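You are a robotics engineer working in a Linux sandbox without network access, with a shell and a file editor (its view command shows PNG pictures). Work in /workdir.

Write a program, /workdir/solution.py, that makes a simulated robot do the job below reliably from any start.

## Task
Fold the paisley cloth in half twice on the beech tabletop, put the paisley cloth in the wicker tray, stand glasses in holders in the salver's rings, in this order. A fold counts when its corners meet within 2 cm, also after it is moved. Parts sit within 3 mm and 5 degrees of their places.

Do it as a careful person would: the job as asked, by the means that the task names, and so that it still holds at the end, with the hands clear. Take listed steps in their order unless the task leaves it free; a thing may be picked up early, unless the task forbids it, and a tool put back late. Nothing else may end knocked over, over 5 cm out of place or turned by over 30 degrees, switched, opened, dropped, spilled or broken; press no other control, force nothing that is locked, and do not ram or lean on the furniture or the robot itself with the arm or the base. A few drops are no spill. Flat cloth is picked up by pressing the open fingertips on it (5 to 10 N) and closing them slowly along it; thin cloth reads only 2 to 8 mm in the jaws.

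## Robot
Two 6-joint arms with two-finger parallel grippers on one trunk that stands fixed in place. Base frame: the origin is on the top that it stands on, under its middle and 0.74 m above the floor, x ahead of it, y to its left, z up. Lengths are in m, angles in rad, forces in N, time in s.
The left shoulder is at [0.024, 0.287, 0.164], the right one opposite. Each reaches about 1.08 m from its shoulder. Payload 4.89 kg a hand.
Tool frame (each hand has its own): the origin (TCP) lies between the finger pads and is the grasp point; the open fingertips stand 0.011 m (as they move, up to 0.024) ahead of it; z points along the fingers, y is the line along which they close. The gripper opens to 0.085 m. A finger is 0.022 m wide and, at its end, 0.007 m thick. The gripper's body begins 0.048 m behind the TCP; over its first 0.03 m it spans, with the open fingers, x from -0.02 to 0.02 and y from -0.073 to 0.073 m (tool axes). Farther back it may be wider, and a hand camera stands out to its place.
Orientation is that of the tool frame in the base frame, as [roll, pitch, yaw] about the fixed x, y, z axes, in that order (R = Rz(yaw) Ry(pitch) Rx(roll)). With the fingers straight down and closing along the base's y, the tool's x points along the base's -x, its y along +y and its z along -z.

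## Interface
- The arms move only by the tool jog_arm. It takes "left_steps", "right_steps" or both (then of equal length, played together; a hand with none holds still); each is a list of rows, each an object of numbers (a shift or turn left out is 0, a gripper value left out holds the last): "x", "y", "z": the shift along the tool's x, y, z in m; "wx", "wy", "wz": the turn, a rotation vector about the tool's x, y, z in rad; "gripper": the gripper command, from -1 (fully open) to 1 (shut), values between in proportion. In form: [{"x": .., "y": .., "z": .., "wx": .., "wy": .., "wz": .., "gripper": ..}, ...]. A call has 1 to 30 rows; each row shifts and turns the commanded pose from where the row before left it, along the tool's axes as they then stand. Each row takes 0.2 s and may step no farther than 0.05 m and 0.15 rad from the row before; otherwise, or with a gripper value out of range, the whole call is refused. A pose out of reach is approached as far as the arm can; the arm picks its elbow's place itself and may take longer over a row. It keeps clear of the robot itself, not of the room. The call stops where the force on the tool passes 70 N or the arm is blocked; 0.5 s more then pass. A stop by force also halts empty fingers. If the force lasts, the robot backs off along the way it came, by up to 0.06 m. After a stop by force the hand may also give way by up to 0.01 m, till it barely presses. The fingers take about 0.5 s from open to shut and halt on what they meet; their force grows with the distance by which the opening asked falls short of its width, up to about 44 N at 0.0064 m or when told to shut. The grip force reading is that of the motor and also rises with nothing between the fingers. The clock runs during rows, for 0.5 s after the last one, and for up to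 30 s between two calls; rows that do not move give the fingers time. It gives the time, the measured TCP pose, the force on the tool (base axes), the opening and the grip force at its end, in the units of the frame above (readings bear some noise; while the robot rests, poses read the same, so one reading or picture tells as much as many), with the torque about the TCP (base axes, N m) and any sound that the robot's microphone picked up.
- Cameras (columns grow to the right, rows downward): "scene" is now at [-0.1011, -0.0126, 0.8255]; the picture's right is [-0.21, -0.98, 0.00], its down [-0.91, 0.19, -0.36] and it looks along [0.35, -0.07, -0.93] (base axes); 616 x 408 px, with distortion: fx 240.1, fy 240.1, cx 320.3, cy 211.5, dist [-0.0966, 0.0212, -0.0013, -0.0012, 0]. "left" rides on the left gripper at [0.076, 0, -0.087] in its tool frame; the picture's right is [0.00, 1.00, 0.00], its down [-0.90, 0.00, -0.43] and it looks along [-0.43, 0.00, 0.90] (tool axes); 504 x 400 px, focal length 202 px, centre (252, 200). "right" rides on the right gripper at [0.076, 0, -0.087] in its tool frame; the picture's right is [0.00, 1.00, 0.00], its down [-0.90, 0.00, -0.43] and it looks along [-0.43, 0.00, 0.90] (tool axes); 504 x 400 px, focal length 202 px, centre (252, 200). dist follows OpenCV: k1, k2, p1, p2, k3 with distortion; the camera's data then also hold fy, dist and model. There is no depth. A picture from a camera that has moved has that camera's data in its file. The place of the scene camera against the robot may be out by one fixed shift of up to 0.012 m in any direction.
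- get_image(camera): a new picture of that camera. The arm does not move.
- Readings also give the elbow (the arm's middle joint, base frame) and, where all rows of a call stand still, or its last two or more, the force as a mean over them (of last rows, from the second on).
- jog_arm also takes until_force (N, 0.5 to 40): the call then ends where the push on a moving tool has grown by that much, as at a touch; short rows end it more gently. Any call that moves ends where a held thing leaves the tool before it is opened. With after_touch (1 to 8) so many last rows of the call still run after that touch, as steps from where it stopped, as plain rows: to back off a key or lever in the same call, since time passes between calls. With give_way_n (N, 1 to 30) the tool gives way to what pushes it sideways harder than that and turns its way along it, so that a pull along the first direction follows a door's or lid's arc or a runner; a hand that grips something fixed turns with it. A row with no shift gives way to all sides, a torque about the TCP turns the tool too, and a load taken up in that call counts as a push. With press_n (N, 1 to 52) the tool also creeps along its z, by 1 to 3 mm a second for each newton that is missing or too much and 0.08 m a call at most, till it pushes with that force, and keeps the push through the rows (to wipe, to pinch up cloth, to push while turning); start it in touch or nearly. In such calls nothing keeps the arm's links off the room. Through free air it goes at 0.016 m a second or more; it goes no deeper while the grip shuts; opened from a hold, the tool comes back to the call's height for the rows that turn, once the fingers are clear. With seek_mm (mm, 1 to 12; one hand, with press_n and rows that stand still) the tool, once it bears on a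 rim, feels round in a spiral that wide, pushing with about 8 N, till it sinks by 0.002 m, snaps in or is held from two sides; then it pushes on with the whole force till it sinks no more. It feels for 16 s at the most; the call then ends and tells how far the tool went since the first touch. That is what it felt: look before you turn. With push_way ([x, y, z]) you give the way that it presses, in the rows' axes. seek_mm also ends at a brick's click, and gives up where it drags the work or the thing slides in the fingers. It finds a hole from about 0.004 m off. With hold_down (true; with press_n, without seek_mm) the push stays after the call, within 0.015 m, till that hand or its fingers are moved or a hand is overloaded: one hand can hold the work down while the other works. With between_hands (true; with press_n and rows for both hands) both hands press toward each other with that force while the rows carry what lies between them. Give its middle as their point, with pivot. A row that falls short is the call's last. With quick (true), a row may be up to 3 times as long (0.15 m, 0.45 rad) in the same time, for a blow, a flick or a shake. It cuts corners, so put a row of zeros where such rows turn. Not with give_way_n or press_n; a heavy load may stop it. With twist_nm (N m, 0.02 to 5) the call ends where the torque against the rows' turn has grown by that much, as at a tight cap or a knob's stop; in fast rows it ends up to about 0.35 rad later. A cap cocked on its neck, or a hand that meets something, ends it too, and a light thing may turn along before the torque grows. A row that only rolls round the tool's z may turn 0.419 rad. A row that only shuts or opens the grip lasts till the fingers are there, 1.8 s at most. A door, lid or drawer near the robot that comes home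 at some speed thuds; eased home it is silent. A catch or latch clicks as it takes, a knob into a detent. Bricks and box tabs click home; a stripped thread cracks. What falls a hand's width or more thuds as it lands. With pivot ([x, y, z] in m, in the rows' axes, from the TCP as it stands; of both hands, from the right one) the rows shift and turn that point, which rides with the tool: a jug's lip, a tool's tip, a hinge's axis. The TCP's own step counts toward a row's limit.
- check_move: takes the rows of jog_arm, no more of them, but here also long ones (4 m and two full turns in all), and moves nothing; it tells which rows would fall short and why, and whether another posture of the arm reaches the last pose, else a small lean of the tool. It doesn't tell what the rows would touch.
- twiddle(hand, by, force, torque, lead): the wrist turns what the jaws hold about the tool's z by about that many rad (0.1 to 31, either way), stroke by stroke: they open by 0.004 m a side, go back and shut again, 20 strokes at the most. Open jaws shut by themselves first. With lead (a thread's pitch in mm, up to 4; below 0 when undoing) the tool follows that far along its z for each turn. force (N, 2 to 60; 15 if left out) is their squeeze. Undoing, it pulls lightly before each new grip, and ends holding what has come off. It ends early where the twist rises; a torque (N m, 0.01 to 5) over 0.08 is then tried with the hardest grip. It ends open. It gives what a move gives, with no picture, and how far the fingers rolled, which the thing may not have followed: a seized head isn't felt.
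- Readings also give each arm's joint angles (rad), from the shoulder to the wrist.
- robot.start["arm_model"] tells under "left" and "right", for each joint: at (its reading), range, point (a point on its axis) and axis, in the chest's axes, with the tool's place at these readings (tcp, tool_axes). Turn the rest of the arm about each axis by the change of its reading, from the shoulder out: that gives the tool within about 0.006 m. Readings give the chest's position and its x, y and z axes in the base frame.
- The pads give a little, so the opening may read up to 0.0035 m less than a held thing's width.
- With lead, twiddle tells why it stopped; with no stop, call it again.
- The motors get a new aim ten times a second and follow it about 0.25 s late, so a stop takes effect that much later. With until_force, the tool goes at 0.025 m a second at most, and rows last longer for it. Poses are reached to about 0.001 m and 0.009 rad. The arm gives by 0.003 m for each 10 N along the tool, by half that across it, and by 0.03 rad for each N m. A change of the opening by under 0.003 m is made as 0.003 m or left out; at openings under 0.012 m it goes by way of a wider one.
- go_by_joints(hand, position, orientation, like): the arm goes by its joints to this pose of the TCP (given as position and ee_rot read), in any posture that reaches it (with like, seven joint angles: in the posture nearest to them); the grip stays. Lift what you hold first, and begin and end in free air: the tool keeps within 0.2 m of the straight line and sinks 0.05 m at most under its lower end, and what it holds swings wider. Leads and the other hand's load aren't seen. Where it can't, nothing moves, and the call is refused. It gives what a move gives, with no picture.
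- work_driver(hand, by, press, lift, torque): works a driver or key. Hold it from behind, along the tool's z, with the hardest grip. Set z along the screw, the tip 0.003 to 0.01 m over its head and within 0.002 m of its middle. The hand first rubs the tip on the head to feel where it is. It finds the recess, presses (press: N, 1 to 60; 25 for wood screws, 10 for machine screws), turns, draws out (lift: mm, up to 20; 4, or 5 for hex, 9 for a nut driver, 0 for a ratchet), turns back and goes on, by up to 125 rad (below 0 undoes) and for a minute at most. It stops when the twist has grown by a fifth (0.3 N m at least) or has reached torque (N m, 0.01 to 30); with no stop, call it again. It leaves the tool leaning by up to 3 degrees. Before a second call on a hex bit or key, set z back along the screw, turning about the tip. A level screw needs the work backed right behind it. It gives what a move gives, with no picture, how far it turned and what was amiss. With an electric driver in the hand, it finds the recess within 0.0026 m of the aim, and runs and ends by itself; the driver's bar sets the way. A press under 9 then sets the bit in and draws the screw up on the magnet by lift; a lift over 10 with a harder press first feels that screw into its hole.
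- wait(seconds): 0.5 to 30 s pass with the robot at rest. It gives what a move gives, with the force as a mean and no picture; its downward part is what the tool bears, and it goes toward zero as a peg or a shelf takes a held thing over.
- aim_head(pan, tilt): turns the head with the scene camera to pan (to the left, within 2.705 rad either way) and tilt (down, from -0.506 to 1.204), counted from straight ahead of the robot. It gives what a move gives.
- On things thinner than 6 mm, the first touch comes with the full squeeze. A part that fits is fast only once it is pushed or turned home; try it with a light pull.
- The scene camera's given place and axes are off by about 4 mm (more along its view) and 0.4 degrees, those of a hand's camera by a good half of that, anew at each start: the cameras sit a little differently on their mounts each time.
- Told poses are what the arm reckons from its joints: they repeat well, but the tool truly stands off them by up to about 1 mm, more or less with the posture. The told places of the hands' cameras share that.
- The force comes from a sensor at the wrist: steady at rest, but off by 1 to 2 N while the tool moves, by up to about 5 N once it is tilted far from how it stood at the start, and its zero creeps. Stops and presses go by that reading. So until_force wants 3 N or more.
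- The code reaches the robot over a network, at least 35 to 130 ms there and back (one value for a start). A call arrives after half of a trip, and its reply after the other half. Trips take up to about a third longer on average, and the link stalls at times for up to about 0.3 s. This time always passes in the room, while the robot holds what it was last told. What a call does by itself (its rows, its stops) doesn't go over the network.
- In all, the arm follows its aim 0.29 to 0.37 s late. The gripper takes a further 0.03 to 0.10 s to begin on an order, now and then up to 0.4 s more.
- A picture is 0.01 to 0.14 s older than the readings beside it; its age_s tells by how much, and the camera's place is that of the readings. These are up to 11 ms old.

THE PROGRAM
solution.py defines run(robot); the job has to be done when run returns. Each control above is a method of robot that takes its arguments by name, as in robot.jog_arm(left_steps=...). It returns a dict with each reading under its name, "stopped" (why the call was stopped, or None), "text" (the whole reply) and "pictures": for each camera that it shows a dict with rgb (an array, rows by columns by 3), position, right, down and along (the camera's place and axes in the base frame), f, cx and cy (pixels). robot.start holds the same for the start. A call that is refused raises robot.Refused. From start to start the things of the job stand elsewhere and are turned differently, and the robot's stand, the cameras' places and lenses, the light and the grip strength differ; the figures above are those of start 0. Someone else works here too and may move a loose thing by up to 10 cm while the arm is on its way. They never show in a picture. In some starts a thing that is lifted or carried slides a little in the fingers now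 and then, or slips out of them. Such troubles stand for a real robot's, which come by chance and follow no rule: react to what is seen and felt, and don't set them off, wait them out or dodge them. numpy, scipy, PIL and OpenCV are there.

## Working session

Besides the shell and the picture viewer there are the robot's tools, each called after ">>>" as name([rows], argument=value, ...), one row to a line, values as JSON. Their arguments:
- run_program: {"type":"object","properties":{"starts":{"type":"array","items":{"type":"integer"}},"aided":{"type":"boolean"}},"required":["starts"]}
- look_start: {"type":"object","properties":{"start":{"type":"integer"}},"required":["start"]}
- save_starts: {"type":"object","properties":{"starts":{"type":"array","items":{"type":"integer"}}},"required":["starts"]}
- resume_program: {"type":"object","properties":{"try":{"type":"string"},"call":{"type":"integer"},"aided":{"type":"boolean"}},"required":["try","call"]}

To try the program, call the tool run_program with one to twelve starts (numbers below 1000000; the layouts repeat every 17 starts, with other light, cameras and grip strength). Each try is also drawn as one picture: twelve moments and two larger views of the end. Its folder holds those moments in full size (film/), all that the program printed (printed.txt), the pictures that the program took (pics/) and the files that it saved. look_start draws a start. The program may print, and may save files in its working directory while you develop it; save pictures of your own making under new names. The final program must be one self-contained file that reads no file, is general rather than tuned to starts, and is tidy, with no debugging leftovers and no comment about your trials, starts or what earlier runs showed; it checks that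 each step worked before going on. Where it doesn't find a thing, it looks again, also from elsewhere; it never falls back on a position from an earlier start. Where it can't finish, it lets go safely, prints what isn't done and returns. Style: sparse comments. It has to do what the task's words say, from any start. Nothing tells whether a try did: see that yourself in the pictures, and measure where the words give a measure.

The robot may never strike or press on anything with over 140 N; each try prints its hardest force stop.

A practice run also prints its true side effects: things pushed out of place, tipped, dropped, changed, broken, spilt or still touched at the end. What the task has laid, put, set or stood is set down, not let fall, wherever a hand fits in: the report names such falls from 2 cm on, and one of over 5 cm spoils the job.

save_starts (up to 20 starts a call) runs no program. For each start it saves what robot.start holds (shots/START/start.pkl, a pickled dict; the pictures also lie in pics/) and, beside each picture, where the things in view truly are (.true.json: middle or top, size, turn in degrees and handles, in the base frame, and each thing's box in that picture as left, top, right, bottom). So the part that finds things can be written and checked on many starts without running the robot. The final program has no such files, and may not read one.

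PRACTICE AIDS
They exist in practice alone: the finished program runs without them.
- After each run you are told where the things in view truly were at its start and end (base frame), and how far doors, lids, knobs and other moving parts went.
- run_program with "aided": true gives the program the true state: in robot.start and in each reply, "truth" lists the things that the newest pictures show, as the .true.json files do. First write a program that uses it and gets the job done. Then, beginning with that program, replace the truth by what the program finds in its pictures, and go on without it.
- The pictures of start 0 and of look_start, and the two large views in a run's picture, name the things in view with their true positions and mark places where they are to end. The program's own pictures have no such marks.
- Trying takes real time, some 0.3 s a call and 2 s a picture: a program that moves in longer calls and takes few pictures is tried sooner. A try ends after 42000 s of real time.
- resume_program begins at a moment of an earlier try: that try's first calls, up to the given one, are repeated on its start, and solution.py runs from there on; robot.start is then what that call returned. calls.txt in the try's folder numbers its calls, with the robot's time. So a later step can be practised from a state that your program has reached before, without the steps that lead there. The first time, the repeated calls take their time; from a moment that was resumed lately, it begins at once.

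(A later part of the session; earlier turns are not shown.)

>>> run_program(starts=[1,2,3,4,5,6,7,9,13,14,15,16], aided=true)

```text
start 1: the program ran to its end; ended at 146 s after 123 calls; force stops 0; side effects: none; picture: runs/019_start1/film.png
truly, at the start (base frame, m): paisley cloth middle [0.345, 0.059, 0.001], its own corners [[0.366, -0.199, 0.001], [0.59, 0.003, 0.001], [0.324, 0.305, 0.001], [0.1, 0.103, 0.001]], 100% lying open; beech tabletop top [0.141, 0.071, 0.0], turned -45.0 degrees; bread tray top [0.581, 0.25, 0.005], turned 45.0 degrees; tea salver middle [0.235, -0.285, 0.006], turned 44.0 degrees; silver glass holder middle [0.061, -0.232, 0.029], turned 42.0 degrees; ruby glass middle [-0.001, -0.164, 0.047], turned 42.0 degrees; silver glass holder middle [0.117, -0.181, 0.029], turned 42.0 degrees; ruby glass middle [0.054, -0.113, 0.047], turned 42.0 degrees; silver glass holder middle [0.172, -0.131, 0.029], turned 42.0 degrees; ruby glass middle [0.136, -0.037, 0.047], turned 133.0 degrees; wicker tray middle [0.581, 0.25, 0.018], turned 45.0 degrees
truly, at the end (base frame, m): paisley cloth middle [0.383, 0.097, 0.004], its own corners [[0.54, -0.036, 0.006], [0.567, -0.015, 0.001], [0.307, 0.29, 0.001], [0.265, 0.246, 0.005]], 50% lying open; beech tabletop top [0.141, 0.071, 0.0], turned -45.0 degrees; bread tray top [0.581, 0.25, 0.005], turned 45.0 degrees; tea salver middle [0.235, -0.285, 0.006], turned 44.0 degrees; silver glass holder middle [0.061, -0.232, 0.029], turned 42.0 degrees; ruby glass middle [-0.001, -0.164, 0.047], turned 42.0 degrees; silver glass holder middle [0.117, -0.181, 0.029], turned 42.0 degrees; ruby glass middle [0.054, -0.113, 0.047], turned 42.0 degrees; silver glass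 holder middle [0.172, -0.131, 0.029], turned 42.0 degrees; ruby glass middle [0.136, -0.037, 0.047], turned 133.0 degrees; wicker tray middle [0.581, 0.25, 0.018], turned 45.0 degrees
Stopped: the cloth is not where it was. Not done: folding the cloth and laying it in the tray; standing the glasses in the rings.
calls 123 checks 64 t 145.5

start 2: the program ran to its end; ended at 194 s after 137 calls; force stops 0; side effects: none; picture: runs/019_start2/film.png
truly, at the start (base frame, m): paisley cloth middle [0.317, 0.037, 0.001], its own corners [[0.354, -0.219, 0.001], [0.565, -0.005, 0.001], [0.282, 0.282, 0.001], [0.07, 0.067, 0.001]], 100% lying open; beech tabletop top [0.141, 0.071, 0.0], turned -45.0 degrees; bread tray top [0.607, 0.226, 0.005], turned 53.0 degrees; tea salver middle [0.212, -0.3, 0.006], turned 44.0 degrees; silver glass holder middle [0.062, -0.239, 0.029], turned 45.0 degrees; ruby glass middle [-0.003, -0.173, 0.047], turned 45.0 degrees; silver glass holder middle [0.115, -0.186, 0.029], turned 45.0 degrees; ruby glass middle [0.05, -0.12, 0.047], turned 45.0 degrees; silver glass holder middle [0.168, -0.133, 0.029], turned 45.0 degrees; ruby glass middle [0.103, -0.067, 0.047], turned 45.0 degrees; wicker tray middle [0.607, 0.226, 0.018], turned 53.0 degrees
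truly, at the end (base frame, m): paisley cloth middle [0.358, 0.079, 0.003], its own corners [[0.553, -0.017, 0.007], [0.543, -0.029, 0.001], [0.272, 0.269, 0.001], [0.28, 0.267, 0.012]], 52% lying open; beech tabletop top [0.141, 0.071, 0.0], turned -45.0 degrees; bread tray top [0.607, 0.226, 0.005], turned 53.0 degrees; tea salver middle [0.212, -0.3, 0.006], turned 44.0 degrees; silver glass holder middle [0.062, -0.239, 0.029], turned 45.0 degrees; ruby glass middle [-0.003, -0.173, 0.047], turned 45.0 degrees; silver glass holder middle [0.115, -0.186, 0.029], turned 45.0 degrees; ruby glass middle [0.05, -0.12, 0.047], turned 45.0 degrees; silver glass holder middle [0.168, -0.133, 0.029], turned 45.0 degrees; ruby glass middle [0.103, -0.067, 0.047], turned 45.0 degrees; wicker tray middle [0.607, 0.226, 0.018], turned 53.0 degrees; tea glass board middle [0.085, -0.156, 0.004], turned 45.0 degrees
Stopped: the cloth is not where it was. Not done: folding the cloth and laying it in the tray; standing the glasses in the rings.
calls 137 checks 68 t 193.7

start 3: the program ran to its end; ended at 155 s after 81 calls; force stops 0; side effects: none; picture: runs/019_start3/film.png
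truly, at the start (base frame, m): paisley cloth middle [0.398, 0.133, 0.001], its own corners [[0.413, -0.125, 0.001], [0.642, 0.071, 0.001], [0.383, 0.38, 0.001], [0.154, 0.183, 0.001]], 100% lying open; beech tabletop top [0.212, 0.141, 0.0], turned -45.0 degrees; bread tray top [0.66, 0.312, 0.005], turned 33.0 degrees; tea salver middle [0.282, -0.232, 0.006], turned 46.0 degrees; silver glass holder middle [0.138, -0.156, 0.029], turned 42.0 degrees; ruby glass middle [0.076, -0.087, 0.047], turned 42.0 degrees; silver glass holder middle [0.194, -0.106, 0.029], turned 42.0 degrees; ruby glass middle [0.132, -0.037, 0.047], turned 42.0 degrees; silver glass holder middle [0.25, -0.056, 0.029], turned 42.0 degrees; ruby glass middle [0.188, 0.013, 0.047], turned 42.0 degrees; wicker tray middle [0.66, 0.312, 0.018], turned 33.0 degrees
truly, at the end (base frame, m): paisley cloth middle [0.442, 0.175, 0.003], its own corners [[0.628, 0.065, 0.012], [0.618, 0.051, 0.001], [0.374, 0.371, 0.001], [0.378, 0.37, 0.009]], 52% lying open; beech tabletop top [0.212, 0.141, 0.0], turned -45.0 degrees; bread tray top [0.66, 0.312, 0.005], turned 33.0 degrees; tea salver middle [0.282, -0.232, 0.006], turned 46.0 degrees; silver glass holder middle [0.138, -0.156, 0.029], turned 42.0 degrees; ruby glass middle [0.076, -0.087, 0.047], turned 42.0 degrees; silver glass holder middle [0.194, -0.106, 0.029], turned 42.0 degrees; ruby glass middle [0.132, -0.037, 0.047], turned 42.0 degrees; silver glass holder middle [0.25, -0.056, 0.029], turned 42.0 degrees; ruby glass middle [0.188, 0.013, 0.047], turned 42.0 degrees; wicker tray middle [0.66, 0.312, 0.018], turned 33.0 degrees
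Stopped: the cloth is not where it was. Not done: folding the cloth and laying it in the tray; standing the glasses in the rings.
calls 81 checks 18 t 154.7

start 4: the program ran to its end; ended at 171 s after 84 calls; force stops 0; side effects: none; picture: runs/019_start4/film.png
truly, at the start (base frame, m): paisley cloth middle [0.328, 0.078, 0.001], its own corners [[0.35, -0.18, 0.001], [0.574, 0.022, 0.001], [0.308, 0.324, 0.001], [0.084, 0.122, 0.001]], 100% lying open; beech tabletop top [0.141, 0.071, 0.0], turned -45.0 degrees; bread tray top [0.594, 0.212, 0.005], turned 43.0 degrees; tea salver middle [0.217, -0.307, 0.006], turned 43.0 degrees; silver glass holder middle [0.062, -0.239, 0.029], turned 45.0 degrees; ruby glass middle [-0.003, -0.173, 0.047], turned 45.0 degrees; silver glass holder middle [0.115, -0.186, 0.029], turned 45.0 degrees; ruby glass middle [0.05, -0.12, 0.047], turned 45.0 degrees; silver glass holder middle [0.168, -0.133, 0.029], turned 45.0 degrees; ruby glass middle [0.103, -0.067, 0.047], turned 45.0 degrees; wicker tray middle [0.594, 0.212, 0.018], turned 43.0 degrees
truly, at the end (base frame, m): paisley cloth middle [0.374, 0.118, 0.003], its own corners [[0.561, 0.01, 0.013], [0.556, 0.003, 0.001], [0.299, 0.313, 0.001], [0.307, 0.31, 0.011]], 52% lying open; beech tabletop top [0.141, 0.071, 0.0], turned -45.0 degrees; bread tray top [0.594, 0.212, 0.005], turned 43.0 degrees; tea salver middle [0.217, -0.307, 0.006], turned 43.0 degrees; silver glass holder middle [0.062, -0.239, 0.029], turned 45.0 degrees; ruby glass middle [-0.003, -0.173, 0.047], turned 45.0 degrees; silver glass holder middle [0.115, -0.186, 0.029], turned 45.0 degrees; ruby glass middle [0.05, -0.12, 0.047], turned 45.0 degrees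; silver glass holder middle [0.168, -0.133, 0.029], turned 45.0 degrees; ruby glass middle [0.103, -0.067, 0.047], turned 45.0 degrees; wicker tray middle [0.594, 0.212, 0.018], turned 43.0 degrees
Stopped: the cloth is not where it was. Not done: folding the cloth and laying it in the tray; standing the glasses in the rings.
calls 84 checks 18 t 170.6

start 5: the program ran to its end; ended at 148 s after 90 calls; force stops 0; side effects: none; picture: runs/019_start5/film.png
truly, at the start (base frame, m): paisley cloth middle [0.353, 0.098, 0.001], its own corners [[0.414, -0.153, 0.001], [0.604, 0.081, 0.001], [0.295, 0.339, 0.001], [0.105, 0.105, 0.001]], 100% lying open; beech tabletop top [0.177, 0.106, 0.0], turned -45.0 degrees; bread tray top [0.633, 0.243, 0.005], turned 44.0 degrees; tea salver middle [0.255, -0.26, 0.006], turned 42.0 degrees; silver glass holder middle [0.097, -0.203, 0.029], turned 45.0 degrees; ruby glass middle [0.032, -0.138, 0.047], turned 45.0 degrees; silver glass holder middle [0.15, -0.15, 0.029], turned 45.0 degrees; ruby glass middle [0.085, -0.085, 0.047], turned 45.0 degrees; silver glass holder middle [0.203, -0.097, 0.029], turned 45.0 degrees; ruby glass middle [0.138, -0.032, 0.047], turned 45.0 degrees; wicker tray middle [0.633, 0.243, 0.018], turned 44.0 degrees
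truly, at the end (base frame, m): paisley cloth middle [0.39, 0.146, 0.003], its own corners [[0.594, 0.072, 0.008], [0.587, 0.06, 0.001], [0.283, 0.325, 0.001], [0.291, 0.324, 0.009]], 53% lying open; beech tabletop top [0.177, 0.106, 0.0], turned -45.0 degrees; bread tray top [0.633, 0.243, 0.005], turned 44.0 degrees; tea salver middle [0.255, -0.26, 0.006], turned 42.0 degrees; silver glass holder middle [0.097, -0.203, 0.029], turned 45.0 degrees; ruby glass middle [0.032, -0.138, 0.047], turned 45.0 degrees; silver glass holder middle [0.15, -0.15, 0.029], turned 45.0 degrees; ruby glass middle [0.085, -0.085, 0.047], turned 45.0 degrees; silver glass holder middle [0.203, -0.097, 0.029], turned 45.0 degrees; ruby glass middle [0.138, -0.032, 0.047], turned 45.0 degrees; wicker tray middle [0.633, 0.243, 0.018], turned 44.0 degrees
Stopped: the cloth is not where it was. Not done: folding the cloth and laying it in the tray; standing the glasses in the rings.
calls 90 checks 28 t 147.9

start 6: the program ran to its end; ended at 159 s after 97 calls; force stops 0; side effects: none; picture: runs/019_start6/film.png
truly, at the start (base frame, m): paisley cloth middle [0.325, 0.076, 0.001], its own corners [[0.377, -0.178, 0.001], [0.575, 0.05, 0.001], [0.274, 0.318, 0.001], [0.077, 0.09, 0.001]], 100% lying open; beech tabletop top [0.141, 0.071, 0.0], turned -45.0 degrees; bread tray top [0.599, 0.249, 0.005], turned 44.0 degrees; tea salver middle [0.243, -0.269, 0.006], turned 49.0 degrees; silver glass holder middle [0.062, -0.239, 0.029], turned 45.0 degrees; ruby glass middle [-0.003, -0.173, 0.047], turned 45.0 degrees; silver glass holder middle [0.115, -0.186, 0.029], turned 45.0 degrees; ruby glass middle [0.05, -0.12, 0.047], turned 45.0 degrees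; silver glass holder middle [0.168, -0.133, 0.029], turned 45.0 degrees; ruby glass middle [0.103, -0.067, 0.047], turned 45.0 degrees; wicker tray middle [0.599, 0.249, 0.018], turned 44.0 degrees
truly, at the end (base frame, m): paisley cloth middle [0.358, 0.118, 0.004], its own corners [[0.529, 0.0, 0.005], [0.552, 0.026, 0.001], [0.261, 0.303, 0.001], [0.219, 0.247, 0.004]], 50% lying open; beech tabletop top [0.141, 0.071, 0.0], turned -45.0 degrees; bread tray top [0.599, 0.249, 0.005], turned 44.0 degrees; tea salver middle [0.243, -0.269, 0.006], turned 49.0 degrees; silver glass holder middle [0.062, -0.239, 0.029], turned 45.0 degrees; ruby glass middle [-0.003, -0.173, 0.047], turned 45.0 degrees; silver glass holder middle [0.115, -0.186, 0.029], turned 45.0 degrees; ruby glass middle [0.05, -0.12, 0.047], turned 45.0 degrees; silver glass holder middle [0.168, -0.133, 0.029], turned 45.0 degrees; ruby glass middle [0.103, -0.067, 0.047], turned 45.0 degrees; wicker tray middle [0.599, 0.249, 0.018], turned 44.0 degrees
Stopped: the cloth is not where it was. Not done: folding the cloth and laying it in the tray; standing the glasses in the rings.
calls 97 checks 36 t 159.3

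start 7: the program ran to its end; ended at 167 s after 91 calls; force stops 0; side effects: none; picture: runs/019_start7/film.png
truly, at the start (base frame, m): paisley cloth middle [0.331, 0.088, 0.001], its own corners [[0.379, -0.167, 0.001], [0.581, 0.058, 0.001], [0.285, 0.331, 0.001], [0.083, 0.107, 0.001]], 100% lying open; beech tabletop top [0.141, 0.071, 0.0], turned -45.0 degrees; bread tray top [0.584, 0.254, 0.005], turned 35.0 degrees; tea salver middle [0.205, -0.276, 0.006], turned 45.0 degrees; silver glass holder middle [0.062, -0.239, 0.029], turned 45.0 degrees; ruby glass middle [-0.003, -0.173, 0.047], turned 45.0 degrees; silver glass holder middle [0.115, -0.186, 0.029], turned 45.0 degrees; ruby glass middle [0.05, -0.12, 0.047], turned 45.0 degrees; silver glass holder middle [0.168, -0.133, 0.029], turned 45.0 degrees; ruby glass middle [0.103, -0.067, 0.047], turned 45.0 degrees; wicker tray middle [0.584, 0.254, 0.018], turned 35.0 degrees
truly, at the end (base frame, m): paisley cloth middle [0.372, 0.132, 0.003], its own corners [[0.571, 0.05, 0.008], [0.565, 0.038, 0.001], [0.272, 0.315, 0.001], [0.281, 0.314, 0.014]], 53% lying open; beech tabletop top [0.141, 0.071, 0.0], turned -45.0 degrees; bread tray top [0.584, 0.254, 0.005], turned 35.0 degrees; tea salver middle [0.205, -0.276, 0.006], turned 45.0 degrees; silver glass holder middle [0.062, -0.239, 0.029], turned 45.0 degrees; ruby glass middle [-0.003, -0.173, 0.047], turned 45.0 degrees; silver glass holder middle [0.115, -0.186, 0.029], turned 45.0 degrees; ruby glass middle [0.05, -0.12, 0.047], turned 45.0 degrees; silver glass holder middle [0.168, -0.133, 0.029], turned 45.0 degrees; ruby glass middle [0.103, -0.067, 0.047], turned 45.0 degrees; wicker tray middle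 [0.584, 0.254, 0.018], turned 35.0 degrees
Stopped: the cloth is not where it was. Not done: folding the cloth and laying it in the tray; standing the glasses in the rings.
calls 91 checks 29 t 166.6

start 9: the program ran to its end; ended at 162 s after 136 calls; force stops 0; side effects: none; picture: runs/019_start9/film.png
truly, at the start (base frame, m): paisley cloth middle [0.314, 0.062, 0.001], its own corners [[0.333, -0.195, 0.006], [0.559, 0.003, 0.001], [0.296, 0.309, 0.001], [0.07, 0.109, 0.001]], 100% lying open; beech tabletop top [0.141, 0.071, 0.0], turned -45.0 degrees; bread tray top [0.599, 0.223, 0.005], turned 40.0 degrees; tea salver middle [0.239, -0.259, 0.006], turned 44.0 degrees; silver glass holder middle [0.061, -0.236, 0.029], turned 44.0 degrees; ruby glass middle [-0.004, -0.17, 0.047], turned 44.0 degrees; silver glass holder middle [0.114, -0.184, 0.029], turned 44.0 degrees; ruby glass middle [0.05, -0.118, 0.047], turned 44.0 degrees; silver glass holder middle [0.168, -0.132, 0.029], turned 44.0 degrees; ruby glass middle [0.104, -0.065, 0.047], turned 44.0 degrees; wicker tray middle [0.599, 0.223, 0.018], turned 40.0 degrees
truly, at the end (base frame, m): paisley cloth middle [0.38, 0.121, 0.003], its own corners [[0.569, 0.016, 0.007], [0.557, 0.002, 0.001], [0.303, 0.313, 0.001], [0.313, 0.315, 0.008]], 51% lying open; beech tabletop top [0.141, 0.071, 0.0], turned -45.0 degrees; bread tray top [0.599, 0.223, 0.005], turned 40.0 degrees; tea salver middle [0.239, -0.259, 0.006], turned 44.0 degrees; silver glass holder middle [0.061, -0.236, 0.029], turned 44.0 degrees; ruby glass middle [-0.004, -0.17, 0.047], turned 44.0 degrees; silver glass holder middle [0.114, -0.184, 0.029], turned 44.0 degrees; ruby glass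 middle [0.05, -0.118, 0.047], turned 44.0 degrees; silver glass holder middle [0.168, -0.132, 0.029], turned 44.0 degrees; ruby glass middle [0.104, -0.065, 0.047], turned 44.0 degrees; wicker tray middle [0.599, 0.223, 0.018], turned 40.0 degrees
Stopped: the cloth is not where it was. Not done: folding the cloth and laying it in the tray; standing the glasses in the rings.
calls 136 checks 64 t 161.6

start 13: the program ran to its end; ended at 159 s after 79 calls; force stops 0; side effects: none; picture: runs/019_start13/film.png
truly, at the start (base frame, m): paisley cloth middle [0.398, 0.139, 0.001], its own corners [[0.461, -0.112, 0.001], [0.65, 0.123, 0.001], [0.338, 0.379, 0.001], [0.15, 0.144, 0.001]], 100% lying open; beech tabletop top [0.212, 0.141, 0.0], turned -45.0 degrees; bread tray top [0.668, 0.293, 0.005], turned 46.0 degrees; tea salver middle [0.28, -0.238, 0.006], turned 46.0 degrees; silver glass holder middle [0.144, -0.15, 0.029], turned 44.0 degrees; ruby glass middle [0.08, -0.083, 0.047], turned 44.0 degrees; silver glass holder middle [0.198, -0.097, 0.029], turned 44.0 degrees; ruby glass middle [0.134, -0.031, 0.047], turned 44.0 degrees; silver glass holder middle [0.252, -0.045, 0.029], turned 44.0 degrees; ruby glass middle [0.188, 0.021, 0.047], turned 44.0 degrees; wicker tray middle [0.668, 0.293, 0.018], turned 46.0 degrees
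truly, at the end (base frame, m): paisley cloth middle [0.438, 0.185, 0.003], its own corners [[0.639, 0.113, 0.01], [0.636, 0.101, 0.001], [0.332, 0.365, 0.001], [0.339, 0.362, 0.01]], 53% lying open; beech tabletop top [0.212, 0.141, 0.0], turned -45.0 degrees; bread tray top [0.668, 0.293, 0.005], turned 46.0 degrees; tea salver middle [0.28, -0.238, 0.006], turned 46.0 degrees; silver glass holder middle [0.144, -0.15, 0.029], turned 44.0 degrees; ruby glass middle [0.08, -0.083, 0.047], turned 44.0 degrees; silver glass holder middle [0.198, -0.097, 0.029], turned 44.0 degrees; ruby glass middle [0.134, -0.031, 0.047], turned 44.0 degrees; silver glass holder middle [0.252, -0.045, 0.029], turned 44.0 degrees; ruby glass middle [0.188, 0.021, 0.047], turned 44.0 degrees; wicker tray middle [0.668, 0.293, 0.018], turned 46.0 degrees; tea glass board middle [0.169, -0.067, 0.004], turned 44.0 degrees
Stopped: the cloth is not where it was. Not done: folding the cloth and laying it in the tray; standing the glasses in the rings.
calls 79 checks 18 t 159.2

start 14: the program ran to its end; ended at 117 s after 62 calls; force stops 0; side effects: none; picture: runs/019_start14/film.png
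truly, at the start (base frame, m): paisley cloth middle [0.411, 0.138, 0.001], its own corners [[0.419, -0.121, 0.001], [0.653, 0.069, 0.001], [0.403, 0.385, 0.001], [0.169, 0.195, 0.001]], 100% lying open; beech tabletop top [0.212, 0.141, 0.0], turned -45.0 degrees; bread tray top [0.696, 0.291, 0.005], turned 44.0 degrees; tea salver middle [0.291, -0.205, 0.006], turned 42.0 degrees; silver glass holder middle [0.133, -0.168, 0.029], turned 45.0 degrees; ruby glass middle [0.067, -0.103, 0.047], turned 45.0 degrees; silver glass holder middle [0.186, -0.115, 0.029], turned 45.0 degrees; ruby glass middle [0.12, -0.049, 0.047], turned 45.0 degrees; silver glass holder middle [0.239, -0.062, 0.029], turned 45.0 degrees; ruby glass middle [0.173, 0.004, 0.047], turned 45.0 degrees; wicker tray middle [0.696, 0.291, 0.018], turned 44.0 degrees
truly, at the end (base frame, m): paisley cloth middle [0.453, 0.177, 0.003], its own corners [[0.636, 0.063, 0.011], [0.626, 0.05, 0.001], [0.388, 0.374, 0.001], [0.39, 0.371, 0.015]], 53% lying open; beech tabletop top [0.212, 0.141, 0.0], turned -45.0 degrees; bread tray top [0.696, 0.291, 0.005], turned 44.0 degrees; tea salver middle [0.291, -0.205, 0.006], turned 42.0 degrees; silver glass holder middle [0.133, -0.168, 0.029], turned 45.0 degrees; ruby glass middle [0.067, -0.103, 0.047], turned 45.0 degrees; silver glass holder middle [0.186, -0.115, 0.029], turned 45.0 degrees; ruby glass middle [0.12, -0.049, 0.047], turned 45.0 degrees; silver glass holder middle [0.239, -0.062, 0.029], turned 45.0 degrees; ruby glass middle [0.173, 0.004, 0.047], turned 45.0 degrees; wicker tray middle [0.696, 0.291, 0.018], turned 44.0 degrees
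Stopped: the cloth is not where it was. Not done: folding the cloth and laying it in the tray; standing the glasses in the rings.
calls 62 checks 12 t 117.3

start 15: the program ran to its end; ended at 234 s after 135 calls; force stops 0; side effects: none; picture: runs/019_start15/film.png
truly, at the start (base frame, m): paisley cloth middle [0.405, 0.097, 0.001], its own corners [[0.428, -0.161, 0.001], [0.651, 0.042, 0.001], [0.384, 0.343, 0.001], [0.161, 0.141, 0.001]], 100% lying open; beech tabletop top [0.212, 0.141, 0.0], turned -45.0 degrees; bread tray top [0.676, 0.307, 0.005], turned 46.0 degrees; tea salver middle [0.288, -0.235, 0.006], turned 42.0 degrees; silver glass holder middle [0.133, -0.168, 0.029], turned 45.0 degrees; ruby glass middle [0.067, -0.103, 0.047], turned 45.0 degrees; silver glass holder middle [0.186, -0.115, 0.029], turned 45.0 degrees; ruby glass middle [0.12, -0.049, 0.047], turned 45.0 degrees; silver glass holder middle [0.239, -0.062, 0.029], turned 45.0 degrees; ruby glass middle [0.173, 0.004, 0.047], turned 45.0 degrees; wicker tray middle [0.676, 0.307, 0.018], turned 46.0 degrees
truly, at the end (base frame, m): paisley cloth middle [0.486, 0.145, 0.001], its own corners [[0.576, -0.094, -0.004], [0.715, 0.126, 0.001], [0.406, 0.378, 0.001], [0.239, 0.126, 0.001]], 98% lying open; beech tabletop top [0.212, 0.141, 0.0], turned -45.0 degrees; bread tray top [0.679, 0.313, 0.005], turned 47.0 degrees; tea salver middle [0.288, -0.235, 0.006], turned 42.0 degrees; silver glass holder middle [0.133, -0.168, 0.029], turned 45.0 degrees; ruby glass middle [0.067, -0.103, 0.047], turned 45.0 degrees; silver glass holder middle [0.186, -0.115, 0.029], turned 45.0 degrees; ruby glass middle [0.12, -0.049, 0.047], turned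 45.0 degrees; silver glass holder middle [0.239, -0.062, 0.029], turned 45.0 degrees; ruby glass middle [0.173, 0.004, 0.047], turned 45.0 degrees; wicker tray middle [0.679, 0.313, 0.018], turned 47.0 degrees
Stopped: the corners of the cloth could not be pinched up. Not done: folding the cloth and laying it in the tray; standing the glasses in the rings.
calls 135 checks 18 t 234.1

start 16: the program ran to its end; ended at 161 s after 127 calls; force stops 0; side effects: none; picture: runs/019_start16/film.png
truly, at the start (base frame, m): paisley cloth middle [0.354, 0.056, 0.001], its own corners [[0.377, -0.202, 0.001], [0.6, 0.001, 0.001], [0.333, 0.302, 0.001], [0.11, 0.099, 0.001]], 100% lying open; beech tabletop top [0.141, 0.071, 0.0], turned -45.0 degrees; bread tray top [0.604, 0.22, 0.005], turned 54.0 degrees; tea salver middle [0.215, -0.275, 0.006], turned 44.0 degrees; silver glass holder middle [0.062, -0.239, 0.029], turned 45.0 degrees; ruby glass middle [-0.003, -0.173, 0.047], turned 45.0 degrees; silver glass holder middle [0.115, -0.186, 0.029], turned 45.0 degrees; ruby glass middle [0.05, -0.12, 0.047], turned 45.0 degrees; silver glass holder middle [0.168, -0.133, 0.029], turned 45.0 degrees; ruby glass middle [0.103, -0.067, 0.047], turned 45.0 degrees; wicker tray middle [0.604, 0.22, 0.018], turned 54.0 degrees
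truly, at the end (base frame, m): paisley cloth middle [0.4, 0.098, 0.003], its own corners [[0.593, 0.0, 0.011], [0.583, -0.016, 0.001], [0.319, 0.289, 0.001], [0.327, 0.289, 0.01]], 52% lying open; beech tabletop top [0.141, 0.071, 0.0], turned -45.0 degrees; bread tray top [0.604, 0.22, 0.005], turned 54.0 degrees; tea salver middle [0.215, -0.275, 0.006], turned 44.0 degrees; silver glass holder middle [0.062, -0.239, 0.029], turned 45.0 degrees; ruby glass middle [-0.003, -0.173, 0.047], turned 45.0 degrees; silver glass holder middle [0.115, -0.186, 0.029], turned 45.0 degrees; ruby glass middle [0.05, -0.12, 0.047], turned 45.0 degrees; silver glass holder middle [0.168, -0.133, 0.029], turned 45.0 degrees; ruby glass middle [0.103, -0.067, 0.047], turned 45.0 degrees; wicker tray middle [0.604, 0.22, 0.018], turned 54.0 degrees
Stopped: the cloth is not where it was. Not done: folding the cloth and laying it in the tray; standing the glasses in the rings.
calls 127 checks 67 t 160.7
```

```bash
cd /workdir; ls; ls runs | tail -30; wc -l dev/p*.py
```

```text
__pycache__
dev
pics
runs
shots
solution.py
start0
015_start5
015_start6
015_start7
015_start9
016_start1
016_start13
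016_start14
016_start15
016_start16
016_start2
016_start3
016_start4
016_start5
016_start6
016_start7
016_start9
017_start14
018_start14
019_start1
019_start13
019_start14
019_start15
019_start16
019_start2
019_start3
019_start4
019_start5
019_start6
019_start7
019_start9
  118 dev/p0_head.py
  427 dev/p1_see.py
  207 dev/p2_rig.py
  324 dev/p3_cloth.py
  363 dev/p4_glass.py
   30 dev/p5_run.py
 1469 total
```

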